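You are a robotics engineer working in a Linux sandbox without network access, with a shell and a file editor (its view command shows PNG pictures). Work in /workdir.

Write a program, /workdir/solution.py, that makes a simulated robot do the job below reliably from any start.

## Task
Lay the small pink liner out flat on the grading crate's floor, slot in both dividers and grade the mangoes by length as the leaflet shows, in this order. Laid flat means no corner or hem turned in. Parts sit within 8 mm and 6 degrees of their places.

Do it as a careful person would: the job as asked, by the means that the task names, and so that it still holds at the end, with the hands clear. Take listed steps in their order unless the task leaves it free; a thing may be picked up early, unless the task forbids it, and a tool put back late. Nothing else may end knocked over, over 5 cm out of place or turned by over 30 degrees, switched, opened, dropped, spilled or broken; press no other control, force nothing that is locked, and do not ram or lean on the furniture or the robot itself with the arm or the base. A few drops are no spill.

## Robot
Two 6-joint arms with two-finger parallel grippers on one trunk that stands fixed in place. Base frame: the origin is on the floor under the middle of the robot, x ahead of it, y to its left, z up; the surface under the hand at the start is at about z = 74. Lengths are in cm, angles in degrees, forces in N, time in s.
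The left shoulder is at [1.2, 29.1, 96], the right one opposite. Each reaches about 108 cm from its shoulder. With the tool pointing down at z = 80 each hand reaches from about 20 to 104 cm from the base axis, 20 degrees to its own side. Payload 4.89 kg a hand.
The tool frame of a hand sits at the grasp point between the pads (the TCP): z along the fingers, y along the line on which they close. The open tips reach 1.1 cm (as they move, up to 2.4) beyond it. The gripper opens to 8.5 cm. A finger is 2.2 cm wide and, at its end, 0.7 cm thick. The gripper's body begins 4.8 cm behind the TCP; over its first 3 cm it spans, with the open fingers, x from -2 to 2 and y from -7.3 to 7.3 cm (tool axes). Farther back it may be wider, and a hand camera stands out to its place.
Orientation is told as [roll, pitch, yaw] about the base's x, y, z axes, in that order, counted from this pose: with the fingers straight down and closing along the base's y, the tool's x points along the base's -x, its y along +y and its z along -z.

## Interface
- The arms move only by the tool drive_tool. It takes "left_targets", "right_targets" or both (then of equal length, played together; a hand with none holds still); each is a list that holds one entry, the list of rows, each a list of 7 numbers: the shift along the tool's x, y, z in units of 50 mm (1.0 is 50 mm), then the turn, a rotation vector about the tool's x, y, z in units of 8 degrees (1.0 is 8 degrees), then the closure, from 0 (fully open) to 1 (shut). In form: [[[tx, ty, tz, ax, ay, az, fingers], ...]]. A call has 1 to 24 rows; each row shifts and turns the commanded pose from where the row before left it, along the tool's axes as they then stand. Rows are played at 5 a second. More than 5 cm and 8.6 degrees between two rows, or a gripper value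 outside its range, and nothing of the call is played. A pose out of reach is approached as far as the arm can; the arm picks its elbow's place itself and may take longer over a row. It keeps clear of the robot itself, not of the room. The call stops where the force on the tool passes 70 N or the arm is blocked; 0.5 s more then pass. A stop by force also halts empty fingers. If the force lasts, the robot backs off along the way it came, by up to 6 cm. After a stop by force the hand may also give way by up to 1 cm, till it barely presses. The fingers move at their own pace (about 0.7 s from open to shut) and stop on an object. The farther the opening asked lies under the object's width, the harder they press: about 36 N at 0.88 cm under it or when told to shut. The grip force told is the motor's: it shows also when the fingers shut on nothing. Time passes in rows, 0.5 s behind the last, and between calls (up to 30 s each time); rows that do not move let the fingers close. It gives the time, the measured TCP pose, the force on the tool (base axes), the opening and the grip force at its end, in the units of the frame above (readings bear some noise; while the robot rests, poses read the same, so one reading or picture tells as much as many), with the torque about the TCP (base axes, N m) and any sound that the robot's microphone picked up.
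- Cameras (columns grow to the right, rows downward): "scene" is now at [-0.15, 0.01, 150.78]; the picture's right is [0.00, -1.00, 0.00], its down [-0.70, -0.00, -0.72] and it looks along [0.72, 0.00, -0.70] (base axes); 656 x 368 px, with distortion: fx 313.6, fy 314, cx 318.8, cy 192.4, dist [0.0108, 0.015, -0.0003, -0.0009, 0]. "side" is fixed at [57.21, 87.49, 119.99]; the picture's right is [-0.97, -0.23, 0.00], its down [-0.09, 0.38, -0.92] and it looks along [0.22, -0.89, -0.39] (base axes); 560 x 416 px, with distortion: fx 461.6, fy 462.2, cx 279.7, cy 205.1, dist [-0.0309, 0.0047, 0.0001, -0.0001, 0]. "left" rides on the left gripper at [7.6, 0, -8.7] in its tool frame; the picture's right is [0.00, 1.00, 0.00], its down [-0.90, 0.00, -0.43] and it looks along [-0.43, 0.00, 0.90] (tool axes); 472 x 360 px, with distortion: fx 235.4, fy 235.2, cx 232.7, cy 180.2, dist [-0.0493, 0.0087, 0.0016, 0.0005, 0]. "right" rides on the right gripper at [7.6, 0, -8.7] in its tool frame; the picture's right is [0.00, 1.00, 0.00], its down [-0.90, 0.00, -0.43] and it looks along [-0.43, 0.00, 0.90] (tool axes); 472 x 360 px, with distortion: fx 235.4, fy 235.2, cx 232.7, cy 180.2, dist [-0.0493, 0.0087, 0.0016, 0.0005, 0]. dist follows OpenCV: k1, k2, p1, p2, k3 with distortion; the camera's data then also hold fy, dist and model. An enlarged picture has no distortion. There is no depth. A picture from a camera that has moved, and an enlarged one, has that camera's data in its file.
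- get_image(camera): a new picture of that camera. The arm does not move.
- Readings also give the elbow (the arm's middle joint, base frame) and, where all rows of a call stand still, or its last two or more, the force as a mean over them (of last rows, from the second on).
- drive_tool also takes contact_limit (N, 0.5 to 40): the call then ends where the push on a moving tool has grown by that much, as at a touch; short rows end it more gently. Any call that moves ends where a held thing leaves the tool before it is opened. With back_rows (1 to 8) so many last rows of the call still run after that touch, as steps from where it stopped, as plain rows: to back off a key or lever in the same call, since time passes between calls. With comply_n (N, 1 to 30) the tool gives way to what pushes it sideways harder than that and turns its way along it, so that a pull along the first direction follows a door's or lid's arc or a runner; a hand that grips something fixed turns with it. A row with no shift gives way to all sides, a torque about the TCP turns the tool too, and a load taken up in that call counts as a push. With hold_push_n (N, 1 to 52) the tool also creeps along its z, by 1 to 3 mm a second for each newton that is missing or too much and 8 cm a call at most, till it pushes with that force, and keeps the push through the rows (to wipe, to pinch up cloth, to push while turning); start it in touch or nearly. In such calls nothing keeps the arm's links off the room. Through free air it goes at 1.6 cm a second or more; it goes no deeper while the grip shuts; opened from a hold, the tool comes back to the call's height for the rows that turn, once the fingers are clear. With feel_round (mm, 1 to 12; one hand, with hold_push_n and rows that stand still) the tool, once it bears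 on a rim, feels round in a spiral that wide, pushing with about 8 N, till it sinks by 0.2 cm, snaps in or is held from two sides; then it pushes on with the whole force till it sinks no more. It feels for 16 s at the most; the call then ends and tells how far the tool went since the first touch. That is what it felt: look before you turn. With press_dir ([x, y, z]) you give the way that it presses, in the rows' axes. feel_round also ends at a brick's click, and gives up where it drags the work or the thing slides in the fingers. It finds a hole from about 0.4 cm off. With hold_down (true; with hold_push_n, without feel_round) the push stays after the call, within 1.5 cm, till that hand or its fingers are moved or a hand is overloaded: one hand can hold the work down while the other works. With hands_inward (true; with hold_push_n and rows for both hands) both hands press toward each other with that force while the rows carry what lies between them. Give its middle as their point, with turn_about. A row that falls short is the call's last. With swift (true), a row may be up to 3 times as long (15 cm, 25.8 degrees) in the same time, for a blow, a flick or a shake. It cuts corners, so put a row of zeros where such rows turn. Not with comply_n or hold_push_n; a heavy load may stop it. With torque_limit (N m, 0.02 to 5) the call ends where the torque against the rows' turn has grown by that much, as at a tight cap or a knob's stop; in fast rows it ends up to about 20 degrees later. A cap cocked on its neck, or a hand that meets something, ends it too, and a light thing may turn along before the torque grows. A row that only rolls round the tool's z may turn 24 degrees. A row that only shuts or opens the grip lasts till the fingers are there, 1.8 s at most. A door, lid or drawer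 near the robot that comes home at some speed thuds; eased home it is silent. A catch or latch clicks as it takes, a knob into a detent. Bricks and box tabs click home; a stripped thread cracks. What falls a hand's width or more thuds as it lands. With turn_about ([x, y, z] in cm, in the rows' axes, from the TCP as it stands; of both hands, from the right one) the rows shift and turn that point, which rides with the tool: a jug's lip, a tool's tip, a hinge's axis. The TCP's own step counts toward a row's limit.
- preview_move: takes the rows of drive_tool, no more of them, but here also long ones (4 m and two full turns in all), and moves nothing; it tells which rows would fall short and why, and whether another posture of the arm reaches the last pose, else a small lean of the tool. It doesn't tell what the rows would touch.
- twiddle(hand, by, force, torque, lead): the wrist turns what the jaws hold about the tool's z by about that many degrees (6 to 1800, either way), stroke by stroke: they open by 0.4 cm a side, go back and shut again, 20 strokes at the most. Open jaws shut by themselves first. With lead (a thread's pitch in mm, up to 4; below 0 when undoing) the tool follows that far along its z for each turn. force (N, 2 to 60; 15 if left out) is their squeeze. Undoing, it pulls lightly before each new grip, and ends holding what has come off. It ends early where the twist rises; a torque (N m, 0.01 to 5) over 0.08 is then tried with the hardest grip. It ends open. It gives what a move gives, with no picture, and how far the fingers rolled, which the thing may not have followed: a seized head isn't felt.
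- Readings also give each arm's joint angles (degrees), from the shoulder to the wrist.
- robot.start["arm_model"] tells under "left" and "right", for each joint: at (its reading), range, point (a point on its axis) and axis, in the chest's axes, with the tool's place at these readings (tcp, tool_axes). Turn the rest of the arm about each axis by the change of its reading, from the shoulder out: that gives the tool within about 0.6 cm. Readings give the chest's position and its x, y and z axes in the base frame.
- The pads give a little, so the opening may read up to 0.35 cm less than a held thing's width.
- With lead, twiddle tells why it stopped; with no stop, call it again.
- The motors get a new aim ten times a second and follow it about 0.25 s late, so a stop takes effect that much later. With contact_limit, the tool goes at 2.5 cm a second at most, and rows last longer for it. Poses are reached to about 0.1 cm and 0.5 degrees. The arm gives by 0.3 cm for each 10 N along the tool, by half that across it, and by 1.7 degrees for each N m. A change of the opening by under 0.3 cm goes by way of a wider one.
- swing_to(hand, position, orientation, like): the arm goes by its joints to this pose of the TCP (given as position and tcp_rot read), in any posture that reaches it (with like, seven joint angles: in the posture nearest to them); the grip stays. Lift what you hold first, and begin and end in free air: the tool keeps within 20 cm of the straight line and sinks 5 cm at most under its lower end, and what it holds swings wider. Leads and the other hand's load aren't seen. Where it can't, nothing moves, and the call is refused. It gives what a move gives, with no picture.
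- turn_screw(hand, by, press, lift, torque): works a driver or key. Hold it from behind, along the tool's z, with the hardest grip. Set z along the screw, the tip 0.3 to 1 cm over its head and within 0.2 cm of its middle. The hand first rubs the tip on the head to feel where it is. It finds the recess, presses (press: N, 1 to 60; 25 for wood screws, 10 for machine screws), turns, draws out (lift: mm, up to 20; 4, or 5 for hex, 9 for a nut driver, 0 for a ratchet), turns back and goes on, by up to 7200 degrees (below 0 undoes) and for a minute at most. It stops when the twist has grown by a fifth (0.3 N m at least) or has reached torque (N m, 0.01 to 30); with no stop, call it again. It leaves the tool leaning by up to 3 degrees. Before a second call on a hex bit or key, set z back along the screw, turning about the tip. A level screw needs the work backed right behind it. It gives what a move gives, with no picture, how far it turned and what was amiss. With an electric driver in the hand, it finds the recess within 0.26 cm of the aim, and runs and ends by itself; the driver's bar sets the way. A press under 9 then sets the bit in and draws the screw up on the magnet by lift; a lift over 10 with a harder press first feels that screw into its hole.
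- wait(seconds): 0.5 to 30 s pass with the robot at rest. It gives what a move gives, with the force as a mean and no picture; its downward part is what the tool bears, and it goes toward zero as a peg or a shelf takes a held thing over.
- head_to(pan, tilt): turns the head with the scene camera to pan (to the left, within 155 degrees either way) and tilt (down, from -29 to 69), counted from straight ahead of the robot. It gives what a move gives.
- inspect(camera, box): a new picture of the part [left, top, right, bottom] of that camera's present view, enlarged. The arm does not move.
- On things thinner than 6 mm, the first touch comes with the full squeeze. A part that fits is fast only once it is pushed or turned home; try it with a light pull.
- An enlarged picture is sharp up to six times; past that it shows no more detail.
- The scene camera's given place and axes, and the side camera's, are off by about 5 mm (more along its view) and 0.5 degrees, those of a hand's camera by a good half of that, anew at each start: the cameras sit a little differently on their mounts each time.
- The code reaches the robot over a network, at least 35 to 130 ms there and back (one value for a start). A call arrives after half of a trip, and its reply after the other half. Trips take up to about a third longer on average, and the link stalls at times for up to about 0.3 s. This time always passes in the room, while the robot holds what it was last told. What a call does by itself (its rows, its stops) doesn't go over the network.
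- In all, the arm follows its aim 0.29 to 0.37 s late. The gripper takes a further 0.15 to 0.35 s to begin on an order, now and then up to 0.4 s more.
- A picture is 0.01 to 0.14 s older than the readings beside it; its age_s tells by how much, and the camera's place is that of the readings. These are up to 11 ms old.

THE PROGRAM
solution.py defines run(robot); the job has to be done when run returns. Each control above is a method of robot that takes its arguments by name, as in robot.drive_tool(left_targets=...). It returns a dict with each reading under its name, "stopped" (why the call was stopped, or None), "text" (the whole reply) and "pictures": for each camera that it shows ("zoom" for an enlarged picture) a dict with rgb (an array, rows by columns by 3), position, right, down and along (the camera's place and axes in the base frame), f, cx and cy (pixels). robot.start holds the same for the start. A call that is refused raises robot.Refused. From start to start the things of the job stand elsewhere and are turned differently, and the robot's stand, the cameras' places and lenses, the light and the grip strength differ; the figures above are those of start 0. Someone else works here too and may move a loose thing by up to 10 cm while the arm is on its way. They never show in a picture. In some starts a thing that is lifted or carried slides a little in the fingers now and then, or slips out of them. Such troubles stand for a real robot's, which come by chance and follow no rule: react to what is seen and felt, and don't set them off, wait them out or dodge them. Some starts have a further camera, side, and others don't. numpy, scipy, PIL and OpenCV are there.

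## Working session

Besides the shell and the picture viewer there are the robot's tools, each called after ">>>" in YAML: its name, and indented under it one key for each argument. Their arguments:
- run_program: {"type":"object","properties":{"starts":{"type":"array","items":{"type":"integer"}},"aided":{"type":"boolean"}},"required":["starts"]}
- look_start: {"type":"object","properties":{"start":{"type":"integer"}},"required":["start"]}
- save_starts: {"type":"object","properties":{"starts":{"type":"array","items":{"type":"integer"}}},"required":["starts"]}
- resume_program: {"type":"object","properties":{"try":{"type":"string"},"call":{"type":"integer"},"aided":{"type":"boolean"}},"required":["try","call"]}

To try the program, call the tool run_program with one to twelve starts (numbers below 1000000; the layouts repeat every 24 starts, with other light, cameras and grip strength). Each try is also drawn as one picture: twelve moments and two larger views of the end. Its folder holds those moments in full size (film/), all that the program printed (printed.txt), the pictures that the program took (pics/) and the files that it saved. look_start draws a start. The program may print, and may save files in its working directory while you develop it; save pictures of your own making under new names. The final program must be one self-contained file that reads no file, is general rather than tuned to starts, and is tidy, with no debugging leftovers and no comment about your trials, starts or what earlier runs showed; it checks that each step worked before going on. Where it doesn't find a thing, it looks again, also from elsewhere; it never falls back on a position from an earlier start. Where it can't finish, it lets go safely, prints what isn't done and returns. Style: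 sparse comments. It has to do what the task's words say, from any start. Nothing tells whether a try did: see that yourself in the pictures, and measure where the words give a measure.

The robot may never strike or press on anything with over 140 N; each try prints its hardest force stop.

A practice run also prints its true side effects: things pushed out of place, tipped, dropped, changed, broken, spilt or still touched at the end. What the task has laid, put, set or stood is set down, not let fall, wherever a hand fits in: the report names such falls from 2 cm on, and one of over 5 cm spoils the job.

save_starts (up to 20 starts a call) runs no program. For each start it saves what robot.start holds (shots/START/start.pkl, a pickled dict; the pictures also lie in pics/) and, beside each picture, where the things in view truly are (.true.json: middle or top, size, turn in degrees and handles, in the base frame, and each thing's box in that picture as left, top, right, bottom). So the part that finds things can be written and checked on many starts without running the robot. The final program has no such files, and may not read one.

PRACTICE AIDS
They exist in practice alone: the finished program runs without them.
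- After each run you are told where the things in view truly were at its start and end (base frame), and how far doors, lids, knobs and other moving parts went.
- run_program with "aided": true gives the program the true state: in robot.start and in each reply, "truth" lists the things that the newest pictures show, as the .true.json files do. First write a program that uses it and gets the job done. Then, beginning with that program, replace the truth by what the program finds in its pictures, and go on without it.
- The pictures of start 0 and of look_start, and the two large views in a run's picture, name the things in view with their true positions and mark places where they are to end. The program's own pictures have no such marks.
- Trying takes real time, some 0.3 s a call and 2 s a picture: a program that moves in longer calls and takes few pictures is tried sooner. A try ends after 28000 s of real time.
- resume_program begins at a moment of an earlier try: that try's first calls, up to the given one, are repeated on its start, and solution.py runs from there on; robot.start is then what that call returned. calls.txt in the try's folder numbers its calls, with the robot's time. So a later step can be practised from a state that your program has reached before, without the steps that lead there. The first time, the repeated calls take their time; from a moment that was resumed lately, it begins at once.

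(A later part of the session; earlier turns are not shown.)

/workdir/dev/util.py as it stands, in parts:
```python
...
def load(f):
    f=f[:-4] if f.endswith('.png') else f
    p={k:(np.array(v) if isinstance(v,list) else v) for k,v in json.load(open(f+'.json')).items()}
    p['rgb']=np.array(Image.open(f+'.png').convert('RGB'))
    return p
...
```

>>> run_program:
  starts: [0,20,23,10,15,18]
  aided: true

```text
start 0: the program ran to its end; ended at 49 s after 24 calls; force stops 0; side effects: none; picture: runs/015_start0/film.png
truly, at the start (base frame, cm): small pink liner middle [80.0, 40.5, 74.1], its own corners [[63.9, 29.5, 74.0], [96.8, 30.7, 74.0], [96.1, 51.5, 74.0], [63.1, 50.4, 74.0]], 100% lying open; grading crate's floor top [79.0, -3.0, 74.8], turned -90.0 degrees; crate divider middle [88.2, 25.7, 79.1], turned -6.0 degrees; crate divider middle [87.8, 22.1, 79.1], turned -6.0 degrees; long netted mango middle [69.4, -30.0, 76.5], turned 7.0 degrees; long netted mango middle [96.4, -39.7, 76.5], turned 174.0 degrees; long netted mango middle [80.7, -50.7, 76.5], turned -21.0 degrees; medium netted mango middle [84.3, -30.4, 76.3], turned -176.0 degrees; medium netted mango middle [68.1, -39.0, 76.3], turned -3.0 degrees; medium netted mango middle [98.2, -51.1, 76.3], turned 7.0 degrees; short netted mango middle [105.5, -20.4, 76.1], turned 14.0 degrees; short netted mango middle [80.2, -39.7, 76.1], turned 180.0 degrees; short netted mango middle [65.8, -50.4, 76.1], turned 164.0 degrees; grading crate middle [79.0, -3.0, 79.5], turned -90.0 degrees
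truly, at the end (base frame, cm): small pink liner middle [78.9, -3.9, 75.1], its own corners [[68.3, 12.4, 74.8], [68.8, -20.6, 74.8], [89.8, -20.2, 74.8], [88.8, 12.7, 76.3]], 100% lying open; grading crate's floor top [79.0, -3.0, 74.8], turned -90.0 degrees; crate divider middle [88.2, 25.7, 79.1], turned -6.0 degrees; crate divider middle [87.8, 22.1, 79.1], turned -6.0 degrees; long netted mango middle [69.4, -30.0, 76.5], turned 7.0 degrees; long netted mango middle [96.4, -39.7, 76.5], turned 174.0 degrees; long netted mango middle [80.7, -50.7, 76.5], turned -21.0 degrees; medium netted mango middle [84.3, -30.4, 76.3], turned -176.0 degrees; medium netted mango middle [68.1, -39.0, 76.3], turned -3.0 degrees; medium netted mango middle [98.2, -51.1, 76.3], turned 7.0 degrees; short netted mango middle [105.5, -20.4, 76.1], turned 14.0 degrees; short netted mango middle [80.2, -39.7, 76.1], turned 180.0 degrees; short netted mango middle [65.8, -50.4, 76.1], turned 164.0 degrees; grading crate middle [79.0, -3.0, 79.5], turned -90.0 degrees; divider holder middle [88.0, 23.9, 75.1], turned -6.0 degrees; grading leaflet middle [112.8, 6.5, 87.3], turned -89.0 degrees
shut 54.9 40.1 77.5 | 52.1 30.4 76.2 , 84.9 30.3 74.0 , 84.6 51.3 74.0 , 52.0 50.3 77.4 | 78.8 0.99  
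lift 63.1 40.0 97.9 | 62.7 29.9 99.9 , 83.4 30.2 74.8 , 82.2 51.0 74.0 , 63.6 50.1 101.1 | 101.1 0.63  
over 78.9 8.0 118.0 | 68.8 8.8 119.9 , 68.6 -12.5 95.3 , 89.3 -11.4 94.0 , 89.0 7.8 120.8 | 120.8 0.65  
touch 79.0 1.5 99.0 | 68.8 2.3 100.9 , 68.8 -18.8 76.0 , 89.5 -17.7 75.0 , 89.1 1.3 101.9 | 101.9 0.66  
lay 0.5 79.0 6.6 93.1 | 68.9 8.7 93.5 , 69.0 -18.4 74.8 , 90.0 -17.8 74.8 , 89.2 9.2 93.1 | 94.8 0.82  
lay 1 79.1 9.6 87.0 | 69.4 12.6 85.6 , 68.8 -18.2 74.8 , 89.8 -18.5 74.8 , 89.4 11.6 87.9 | 88.6 0.94  
end 72.1 -3.0 100.0 | 68.3 12.4 74.8 , 68.8 -20.6 74.8 , 89.8 -20.2 74.8 , 88.8 12.7 76.3 | 77.0 1.0

start 20: the program ran to its end; ended at 52 s after 26 calls; force stops 0; side effects: none; picture: runs/015_start20/film.png
truly, at the start (base frame, cm): small pink liner middle [80.0, 40.5, 74.1], its own corners [[63.9, 29.5, 74.0], [96.9, 30.6, 74.0], [96.1, 51.5, 74.0], [63.2, 50.4, 74.0]], 100% lying open; grading crate's floor top [79.0, -3.0, 74.8], turned -90.0 degrees; crate divider middle [79.9, 25.5, 79.1], turned 4.0 degrees; crate divider middle [80.1, 21.9, 79.1], turned 4.0 degrees; long netted mango middle [70.2, -30.6, 76.5], turned 2.0 degrees; long netted mango middle [94.2, -39.1, 76.5], turned -176.0 degrees; long netted mango middle [80.4, -49.3, 76.5], turned -5.0 degrees; medium netted mango middle [84.3, -30.2, 76.3], turned -178.0 degrees; medium netted mango middle [67.7, -39.0, 76.3], turned -5.0 degrees; medium netted mango middle [95.9, -47.5, 76.3], turned 6.0 degrees; short netted mango middle [98.0, -30.5, 76.1], turned -12.0 degrees; short netted mango middle [81.4, -38.7, 76.1], turned 178.0 degrees; short netted mango middle [66.8, -52.0, 76.1], turned -165.0 degrees; divider holder middle [80.0, 23.7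, 75.1], turned 4.0 degrees; grading crate middle [79.0, -3.0, 79.5], turned -90.0 degrees
truly, at the end (base frame, cm): small pink liner middle [79.2, -3.5, 75.0], its own corners [[67.9, 12.4, 74.8], [69.6, -20.6, 74.8], [90.5, -19.4, 74.8], [88.6, 13.4, 76.2]], 100% lying open; grading crate's floor top [79.0, -3.0, 74.8], turned -90.0 degrees; crate divider middle [79.9, 25.5, 79.1], turned 4.0 degrees; crate divider middle [80.1, 21.9, 79.1], turned 4.0 degrees; long netted mango middle [70.2, -30.6, 76.5], turned 2.0 degrees; long netted mango middle [94.2, -39.1, 76.5], turned -176.0 degrees; long netted mango middle [80.4, -49.3, 76.5], turned -5.0 degrees; medium netted mango middle [84.3, -30.2, 76.3], turned -178.0 degrees; medium netted mango middle [67.7, -39.0, 76.3], turned -5.0 degrees; medium netted mango middle [95.9, -47.5, 76.3], turned 6.0 degrees; short netted mango middle [98.0, -30.5, 76.1], turned -12.0 degrees; short netted mango middle [81.4, -38.7, 76.1], turned 178.0 degrees; short netted mango middle [66.8, -52.0, 76.1], turned -165.0 degrees; grading crate middle [79.0, -3.0, 79.5], turned -90.0 degrees; divider holder middle [80.0, 23.7, 75.1], turned 4.0 degrees; grading leaflet middle [106.5, -1.9, 87.3], turned -94.0 degrees
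shut 54.9 40.0 76.9 | 52.6 30.1 75.9 , 85.5 31.4 74.0 , 84.4 52.3 74.0 , 51.8 50.3 76.5 | 78.2 1.0  
lift 63.0 40.0 97.9 | 62.3 29.8 99.2 , 83.1 31.4 74.0 , 81.7 52.2 74.1 , 63.0 50.2 101.2 | 101.2 0.64  
over 78.9 8.1 117.8 | 68.8 8.9 119.3 , 70.1 -9.0 91.8 , 90.7 -11.1 94.2 , 88.7 6.7 121.9 | 121.9 0.58  
touch 77.6 -0.4 100.5 | 67.5 0.6 101.9 , 68.7 -18.0 74.8 , 89.4 -19.7 77.0 , 87.5 -1.6 104.5 | 104.5 0.59  
lay 0.5 78.8 5.9 93.9 | 68.8 8.0 94.0 , 69.5 -18.5 74.8 , 90.5 -17.8 74.8 , 89.3 8.5 94.4 | 95.6 0.81  
lay 1 79.1 9.7 87.2 | 69.1 11.9 86.8 , 69.5 -18.3 74.8 , 90.5 -18.2 74.8 , 89.6 11.4 88.7 | 88.9 0.93  
pivot 79.1 10.9 87.8 | 67.9 12.4 74.8 , 69.6 -20.6 74.8 , 90.5 -19.4 74.8 , 88.6 13.4 76.2 | 76.7 1.0  
end 71.9 -3.0 99.8 | 67.9 12.4 74.8 , 69.6 -20.6 74.8 , 90.5 -19.4 74.8 , 88.6 13.4 76.2 | 76.7 1.0

start 23: the program ran to its end; ended at 48 s after 26 calls; force stops 0; side effects: none; picture: runs/015_start23/film.png
truly, at the start (base frame, cm): small pink liner middle [80.0, 40.5, 74.1], its own corners [[63.9, 29.5, 74.0], [96.9, 30.6, 74.0], [96.1, 51.5, 74.0], [63.2, 50.4, 74.0]], 100% lying open; grading crate's floor top [79.0, -3.0, 74.8], turned -90.0 degrees; crate divider middle [81.6, 24.5, 79.1], turned -4.0 degrees; crate divider middle [81.4, 20.9, 79.1], turned -4.0 degrees; long netted mango middle [70.5, -29.2, 76.5], turned -5.0 degrees; long netted mango middle [94.4, -38.9, 76.5], turned -178.0 degrees; long netted mango middle [80.9, -50.4, 76.5], turned 4.0 degrees; medium netted mango middle [84.7, -28.3, 76.3], turned -172.0 degrees; medium netted mango middle [68.9, -39.5, 76.3], turned 4.0 degrees; medium netted mango middle [99.1, -49.7, 76.3], turned -9.0 degrees; short netted mango middle [99.7, -25.0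, 76.1], turned -10.0 degrees; short netted mango middle [81.9, -37.9, 76.1], turned -179.0 degrees; short netted mango middle [66.5, -48.8, 76.1], turned 165.0 degrees; grading crate middle [79.0, -3.0, 79.5], turned -90.0 degrees; divider holder middle [81.5, 22.7, 75.1], turned -4.0 degrees
truly, at the end (base frame, cm): small pink liner middle [79.1, -3.8, 75.1], its own corners [[68.3, 12.3, 74.8], [69.3, -20.7, 75.0], [90.2, -19.8, 75.3], [88.6, 13.0, 76.5]], 100% lying open; grading crate's floor top [79.0, -3.0, 74.8], turned -90.0 degrees; crate divider middle [81.6, 24.5, 79.1], turned -4.0 degrees; crate divider middle [81.4, 20.9, 79.1], turned -4.0 degrees; long netted mango middle [70.5, -29.2, 76.5], turned -5.0 degrees; long netted mango middle [94.4, -38.9, 76.5], turned -178.0 degrees; long netted mango middle [80.9, -50.4, 76.5], turned 4.0 degrees; medium netted mango middle [84.7, -28.3, 76.3], turned -172.0 degrees; medium netted mango middle [68.9, -39.5, 76.3], turned 4.0 degrees; medium netted mango middle [99.1, -49.7, 76.3], turned -9.0 degrees; short netted mango middle [99.7, -25.0, 76.1], turned -10.0 degrees; short netted mango middle [81.9, -37.9, 76.1], turned -179.0 degrees; short netted mango middle [66.5, -48.8, 76.1], turned 165.0 degrees; grading crate middle [79.0, -3.0, 79.5], turned -90.0 degrees; divider holder middle [81.5, 22.7, 75.1], turned -4.0 degrees
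shut 54.8 40.0 77.7 | 52.6 30.2 75.9 , 85.4 31.4 74.6 , 84.4 52.4 74.8 , 51.8 49.9 77.8 | 79.0 1.0  
lift 63.0 40.0 98.0 | 62.5 29.8 99.3 , 90.2 32.4 81.5 , 87.2 53.2 80.4 , 62.5 49.7 101.6 | 101.6 0.82  
over 79.0 8.1 117.8 | 68.9 9.2 118.7 , 70.5 -20.3 104.1 , 91.4 -18.4 103.3 , 88.8 8.8 121.3 | 121.3 0.89  
touch 77.0 8.6 89.8 | 66.9 9.9 90.7 , 68.3 -19.7 76.2 , 89.2 -18.0 75.3 , 86.8 9.2 93.3 | 93.3 0.89  
lay 0.5 79.1 9.4 88.5 | 69.2 11.7 88.1 , 69.5 -18.0 74.8 , 90.5 -17.9 75.3 , 89.2 10.5 90.8 | 90.8 0.88  
lay 1 79.0 9.8 87.0 | 69.2 12.2 86.3 , 69.3 -18.2 74.8 , 90.3 -18.3 75.5 , 89.3 12.1 87.3 | 88.4 0.92  
pivot 79.0 11.0 87.9 | 68.3 12.3 74.8 , 69.3 -20.7 75.0 , 90.2 -19.8 75.3 , 88.6 13.0 76.5 | 77.0 1.0  
end 72.0 -3.0 99.8 | 68.3 12.3 74.8 , 69.3 -20.7 75.0 , 90.2 -19.8 75.3 , 88.6 13.0 76.5 | 77.0 1.0

start 10: the program ran to its end; ended at 48 s after 24 calls; force stops 0; side effects: none; picture: runs/015_start10/film.png
truly, at the start (base frame, cm): small pink liner middle [80.0, 40.5, 74.1], its own corners [[63.9, 29.5, 74.0], [96.9, 30.6, 74.0], [96.1, 51.5, 74.0], [63.2, 50.4, 74.0]], 100% lying open; grading crate's floor top [79.0, -3.0, 74.8], turned -90.0 degrees; crate divider middle [77.3, 25.9, 79.1], turned -11.0 degrees; crate divider middle [76.7, 22.3, 79.1], turned -11.0 degrees; long netted mango middle [67.8, -29.0, 76.5], turned -3.0 degrees; long netted mango middle [96.6, -39.7, 76.5], turned -174.0 degrees; long netted mango middle [80.9, -47.2, 76.5], turned -2.0 degrees; medium netted mango middle [81.6, -29.0, 76.3], turned -176.0 degrees; medium netted mango middle [68.2, -38.8, 76.3], turned -4.0 degrees; medium netted mango middle [104.7, -48.4, 76.3], turned 4.0 degrees; short netted mango middle [104.3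, -29.7, 76.1], turned -15.0 degrees; short netted mango middle [79.9, -38.5, 76.1], turned -174.0 degrees; short netted mango middle [68.0, -52.6, 76.1], turned 172.0 degrees; divider holder middle [77.0, 24.1, 75.1], turned -11.0 degrees; grading crate middle [79.0, -3.0, 79.5], turned -90.0 degrees
truly, at the end (base frame, cm): small pink liner middle [79.0, -3.3, 75.0], its own corners [[68.1, 12.8, 74.8], [69.0, -20.1, 74.8], [89.9, -19.5, 74.8], [88.8, 13.5, 75.1]], 100% lying open; grading crate's floor top [79.0, -3.0, 74.8], turned -90.0 degrees; crate divider middle [77.3, 25.9, 79.1], turned -11.0 degrees; crate divider middle [76.7, 22.3, 79.1], turned -11.0 degrees; long netted mango middle [67.8, -29.0, 76.5], turned -3.0 degrees; long netted mango middle [96.6, -39.7, 76.5], turned -174.0 degrees; long netted mango middle [80.9, -47.2, 76.5], turned -2.0 degrees; medium netted mango middle [81.6, -29.0, 76.3], turned -176.0 degrees; medium netted mango middle [68.2, -38.8, 76.3], turned -4.0 degrees; medium netted mango middle [104.7, -48.4, 76.3], turned 4.0 degrees; short netted mango middle [104.3, -29.7, 76.1], turned -15.0 degrees; short netted mango middle [79.9, -38.5, 76.1], turned -174.0 degrees; short netted mango middle [68.0, -52.6, 76.1], turned 172.0 degrees; grading crate middle [79.0, -3.0, 79.5], turned -90.0 degrees; divider holder middle [77.0, 24.1, 75.1], turned -11.0 degrees; grading leaflet middle [110.3, 1.2, 87.3], turned -84.0 degrees
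shut 54.9 40.0 76.8 | 52.3 30.1 76.0 , 85.2 30.5 74.0 , 84.7 51.2 74.0 , 52.1 50.3 76.6 | 78.2 0.99  
lift 63.0 40.1 98.0 | 61.5 29.9 99.2 , 82.7 31.0 74.0 , 85.9 51.2 77.6 , 63.9 49.8 102.2 | 102.2 0.67  
over 78.8 8.1 118.0 | 68.7 10.2 118.3 , 70.3 -11.9 94.2 , 89.4 -17.3 100.6 , 88.1 7.0 122.8 | 122.8 0.7  
touch 78.0 4.2 96.2 | 67.9 6.3 96.6 , 68.7 -18.0 74.8 , 88.9 -20.9 78.4 , 87.7 3.4 100.7 | 100.7 0.74  
lay 0.5 79.1 7.5 91.7 | 69.8 11.3 89.7 , 68.7 -17.6 74.8 , 89.7 -18.3 74.8 , 89.6 8.9 93.3 | 93.5 0.85  
lay 1 79.0 9.8 87.0 | 73.0 14.4 81.7 , 68.8 -17.1 74.8 , 89.7 -18.2 74.8 , 89.5 11.9 87.5 | 88.4 0.87  
end 72.1 -3.1 100.0 | 68.1 12.8 74.8 , 69.0 -20.1 74.8 , 89.9 -19.5 74.8 , 88.8 13.5 75.1 | 75.9 1.0

start 15: the program ran to its end; ended at 50 s after 24 calls; force stops 0; side effects: none; picture: runs/015_start15/film.png
truly, at the start (base frame, cm): small pink liner middle [80.0, 40.5, 74.1], its own corners [[63.9, 29.5, 74.0], [96.8, 30.7, 74.0], [96.1, 51.5, 74.0], [63.1, 50.4, 74.0]], 100% lying open; grading crate's floor top [79.0, -3.0, 74.8], turned -90.0 degrees; crate divider middle [87.8, 25.8, 79.1], turned -8.0 degrees; crate divider middle [87.3, 22.2, 79.1], turned -8.0 degrees; long netted mango middle [67.8, -28.4, 76.5], turned 4.0 degrees; long netted mango middle [93.8, -39.2, 76.5], turned 178.0 degrees; long netted mango middle [80.9, -52.2, 76.5], turned -4.0 degrees; medium netted mango middle [81.8, -29.2, 76.3], turned 164.0 degrees; medium netted mango middle [68.6, -37.1, 76.3], turned -9.0 degrees; medium netted mango middle [95.7, -49.0, 76.3], turned -18.0 degrees; short netted mango middle [98.2, -28.4, 76.1], turned 2.0 degrees; short netted mango middle [81.6, -39.6, 76.1], turned -180.0 degrees;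 short netted mango middle [66.9, -47.0, 76.1], turned 169.0 degrees; grading crate middle [79.0, -3.0, 79.5], turned -90.0 degrees
truly, at the end (base frame, cm): small pink liner middle [79.0, -3.8, 75.0], its own corners [[69.1, 13.0, 74.8], [68.1, -20.0, 74.8], [89.0, -20.6, 74.8], [89.8, 12.4, 75.3]], 100% lying open; grading crate's floor top [79.0, -3.0, 74.8], turned -90.0 degrees; crate divider middle [87.8, 25.8, 79.1], turned -8.0 degrees; crate divider middle [87.3, 22.2, 79.1], turned -8.0 degrees; long netted mango middle [67.8, -28.4, 76.5], turned 4.0 degrees; long netted mango middle [93.8, -39.2, 76.5], turned 178.0 degrees; long netted mango middle [80.9, -52.2, 76.5], turned -4.0 degrees; medium netted mango middle [81.8, -29.2, 76.3], turned 164.0 degrees; medium netted mango middle [68.6, -37.1, 76.3], turned -9.0 degrees; medium netted mango middle [95.7, -49.0, 76.3], turned -18.0 degrees; short netted mango middle [98.2, -28.4, 76.1], turned 2.0 degrees; short netted mango middle [81.6, -39.6, 76.1], turned -180.0 degrees; short netted mango middle [66.9, -47.0, 76.1], turned 169.0 degrees; grading crate middle [79.0, -3.0, 79.5], turned -90.0 degrees; divider holder middle [87.6, 24.0, 75.1], turned -8.0 degrees
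shut 54.9 40.0 76.1 | 52.9 30.7 74.5 , 85.2 30.2 80.9 , 84.5 51.0 82.9 , 52.5 49.4 75.4 | 82.9 0.96  
lift 63.0 40.1 97.9 | 60.8 30.5 96.6 , 83.8 29.5 74.0 , 84.6 50.4 74.0 , 63.9 50.7 99.6 | 99.6 0.69  
over 78.9 8.2 117.8 | 69.5 10.5 116.4 , 67.8 -8.8 91.6 , 88.3 -12.6 93.0 , 88.5 4.8 121.0 | 121.0 0.58  
touch 80.0 0.4 101.4 | 70.5 2.8 100.0 , 68.8 -16.5 75.1 , 89.4 -20.3 76.5 , 89.5 -3.0 104.5 | 104.5 0.58  
lay 0.5 79.0 6.1 94.0 | 70.0 9.2 91.8 , 68.0 -18.7 74.8 , 89.0 -19.8 74.8 , 89.9 7.0 93.7 | 94.6 0.82  
lay 1 78.9 9.6 87.2 | 70.2 12.4 84.0 , 68.2 -18.8 74.8 , 89.1 -19.7 74.8 , 89.3 11.3 85.3 | 87.8 0.91  
end 72.1 -2.9 99.8 | 69.1 13.0 74.8 , 68.1 -20.0 74.8 , 89.0 -20.6 74.8 , 89.8 12.4 75.3 | 76.1 1.0

start 18: the program ran to its end; ended at 51 s after 26 calls; force stops 0; side effects: none; picture: runs/015_start18/film.png
truly, at the start (base frame, cm): small pink liner middle [80.0, 40.5, 74.1], its own corners [[63.9, 29.5, 74.0], [96.8, 30.7, 74.0], [96.1, 51.5, 74.0], [63.1, 50.4, 74.0]], 100% lying open; grading crate's floor top [79.0, -3.0, 74.8], turned -90.0 degrees; crate divider middle [90.0, 25.8, 79.1], turned 1.0 degrees; crate divider middle [90.0, 22.2, 79.1], turned 1.0 degrees; long netted mango middle [67.3, -28.9, 76.5], turned 5.0 degrees; long netted mango middle [97.6, -38.9, 76.5], turned 178.0 degrees; long netted mango middle [80.7, -52.1, 76.5], turned 2.0 degrees; medium netted mango middle [82.4, -29.9, 76.3], turned 172.0 degrees; medium netted mango middle [68.2, -38.0, 76.3], turned -10.0 degrees; medium netted mango middle [94.7, -52.5, 76.3], turned 37.0 degrees; short netted mango middle [102.2, -28.9, 76.1], turned 8.0 degrees; short netted mango middle [82.0, -41.5, 76.1], turned -152.0 degrees; short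 netted mango middle [66.7, -49.2, 76.1], turned -157.0 degrees; grading crate middle [79.0, -3.0, 79.5], turned -90.0 degrees
truly, at the end (base frame, cm): small pink liner middle [78.8, -3.8, 75.5], its own corners [[68.3, 12.1, 74.8], [69.3, -20.6, 74.9], [89.8, -19.8, 74.8], [87.8, 13.1, 74.8]], 98% lying open; grading crate's floor top [79.0, -3.0, 74.8], turned -90.0 degrees; crate divider middle [90.0, 25.8, 79.1], turned 1.0 degrees; crate divider middle [90.0, 22.2, 79.1], turned 1.0 degrees; long netted mango middle [67.3, -28.9, 76.5], turned 5.0 degrees; long netted mango middle [97.6, -38.9, 76.5], turned 178.0 degrees; long netted mango middle [80.7, -52.1, 76.5], turned 2.0 degrees; medium netted mango middle [82.4, -29.9, 76.3], turned 172.0 degrees; medium netted mango middle [68.2, -38.0, 76.3], turned -10.0 degrees; medium netted mango middle [94.7, -52.5, 76.3], turned 37.0 degrees; short netted mango middle [102.2, -28.9, 76.1], turned 8.0 degrees; short netted mango middle [82.0, -41.5, 76.1], turned -152.0 degrees; short netted mango middle [66.7, -49.2, 76.1], turned -157.0 degrees; grading crate middle [79.0, -3.0, 79.5], turned -90.0 degrees; divider holder middle [90.0, 24.0, 75.1], turned 1.0 degrees; grading leaflet middle [113.3, -1.7, 87.3], turned -93.0 degrees
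shut 54.1 40.0 77.1 | 53.8 30.0 75.4 , 86.8 30.9 74.0 , 86.0 51.6 76.3 , 53.0 49.4 76.8 | 76.9 0.99  
lift 63.1 40.1 98.0 | 63.1 30.2 97.5 , 85.9 30.5 74.0 , 85.5 51.5 74.0 , 63.1 50.6 98.1 | 98.3 0.7  
over 79.0 7.9 117.8 | 69.0 6.8 118.9 , 68.1 -9.3 90.6 , 88.9 -10.7 90.7 , 89.4 6.6 118.7 | 119.1 0.55  
touch 79.5 -0.5 102.9 | 69.4 -1.6 104.0 , 68.3 -17.6 75.7 , 89.1 -19.1 75.7 , 89.8 -1.8 103.8 | 104.2 0.54  
lay 0.5 79.0 5.9 94.9 | 69.3 7.0 92.9 , 69.1 -20.1 74.8 , 90.1 -19.9 74.8 , 89.3 6.9 93.2 | 94.9 0.78  
lay 1 79.1 9.5 87.1 | 81.1 10.1 80.1 , 69.3 -18.9 75.7 , 89.8 -18.7 75.7 , 83.8 12.7 80.2 | 86.9 0.66  
pivot 79.1 10.8 87.9 | 68.3 12.1 74.8 , 69.3 -20.6 74.9 , 89.8 -19.8 74.8 , 87.8 13.1 74.8 | 77.5 0.98  
end 72.0 -2.9 100.2 | 68.3 12.1 74.8 , 69.3 -20.6 74.9 , 89.8 -19.8 74.8 , 87.8 13.1 74.8 | 77.5 0.98
```

```bash
cd /workdir; python3 - <<'E'
import pickle,numpy as np
for s in (0,1,5,13,16,21):
    st=pickle.load(open(f'shots/{s}/start.pkl','rb'))
    print(s,st['chest position'],st['chest axes'][0],st['arm_model']['right']['point'][0],st['head pan, tilt'],st['left_position'],st['right_position'],{k:(round(v['f']),v['rgb'].shape[:2]) for k,v in st['pictures'].items()})
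print(st.keys()); print(st['pictures']['left'].keys())
E
cat runs/007_start0/pics/003_zoom.json; python3 -c "
from PIL import Image; print(Image.open('runs/007_start0/pics/003_zoom.png').size)"; python3 -c "
import json;print([o for o in json.load(open('shots/0/pics/000_scene.true.json')) if 'mango' in o['name'] or 'divider' in o['name']][:3])"
```

```text
0 [0.01, 0.02, 95.99] [1.0, 0.0004, 0.0] [6.0, -42.0, 0.0] [0.0, 44.1] [55.24, 9.41, 106.93] [58.47, -32.91, 103.82] {'scene': (314, (368, 656)), 'right': (235, (360, 472)), 'left': (235, (360, 472)), 'side': (462, (416, 560))}
1 [-0.01, 0.01, 96.0] [1.0, 0.0004, 0.0] [6.0, -42.0, 0.0] [-7.5, 43.5] [55.0, 10.85, 105.3] [49.98, -45.06, 102.51] {'scene': (293, (368, 656)), 'right': (235, (360, 472)), 'left': (235, (360, 472)), 'side': (475, (416, 560))}
5 [0.01, 0.01, 96.01] [1.0, 0.0004, 0.0] [6.0, -42.0, 0.0] [-0.7, 42.5] [61.56, 20.47, 105.77] [64.71, -35.6, 105.39] {'scene': (293, (368, 656)), 'right': (235, (360, 472)), 'left': (235, (360, 472)), 'side': (492, (416, 560))}
13 [0.01, -0.0, 95.99] [1.0, 0.0004, 0.0] [6.0, -42.0, 0.0] [-9.9, 42.8] [56.0, 2.32, 103.34] [50.99, -41.21, 106.65] {'scene': (245, (368, 656)), 'right': (235, (360, 472)), 'left': (235, (360, 472)), 'side': (543, (416, 560))}
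16 [0.01, 0.01, 96.0] [1.0, 0.0004, 0.0] [6.0, -42.0, 0.0] [-5.0, 43.9] [54.65, 12.56, 108.71] [65.05, -44.21, 108.0] {'scene': (261, (368, 656)), 'right': (235, (360, 472)), 'left': (235, (360, 472)), 'side': (449, (416, 560))}
21 [0.0, -0.0, 95.99] [1.0, 0.0, 0.0] [6.0, -42.0, 0.0] [-2.7, 44.3] [53.68, 16.18, 111.55] [51.91, -35.06, 106.55] {'scene': (266, (368, 656)), 'right': (235, (360, 472)), 'left': (235, (360, 472)), 'side': (543, (416, 560))}
dict_keys(['stopped', 'text', 'time_s', 'left_position', 'left_tcp_rot', 'left_force', 'left_ft_torque', 'left_gripper_width', 'left_gripper_force', 'left_joint angles', 'left_elbow', 'right_position', 'right_tcp_rot', 'right_force', 'right_ft_torque', 'right_gripper_width', 'right_gripper_force', 'right_joint angles', 'right_elbow', 'chest position', 'chest axes', 'head pan, tilt', 'pictures', 'arm_model'])
dict_keys(['position', 'right', 'down', 'along', 'f', 'cx', 'cy', 'fy', 'dist', 'model', 'age_s', 'rgb'])
{"position": [77.55, -2.96, 101.74], "right": [-0.0031, 1.0, 0.0026], "down": [0.6406, 0.0001, 0.7679], "along": [0.7679, 0.004, -0.6406], "f": 1229.0, "cx": 339.5, "cy": 74.4, "age_s": 0.042}(472, 357)Traceback (most recent call last):
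  File "<string>", line 2, in <module>
    import json;print([o for o in json.load(open('shots/0/pics/000_scene.true.json')) if 'mango' in o['name'] or 'divider' in o['name']][:3])
                                                                                                    ~^^^^^^^^
TypeError: string indices must be integers, not 'str'
```

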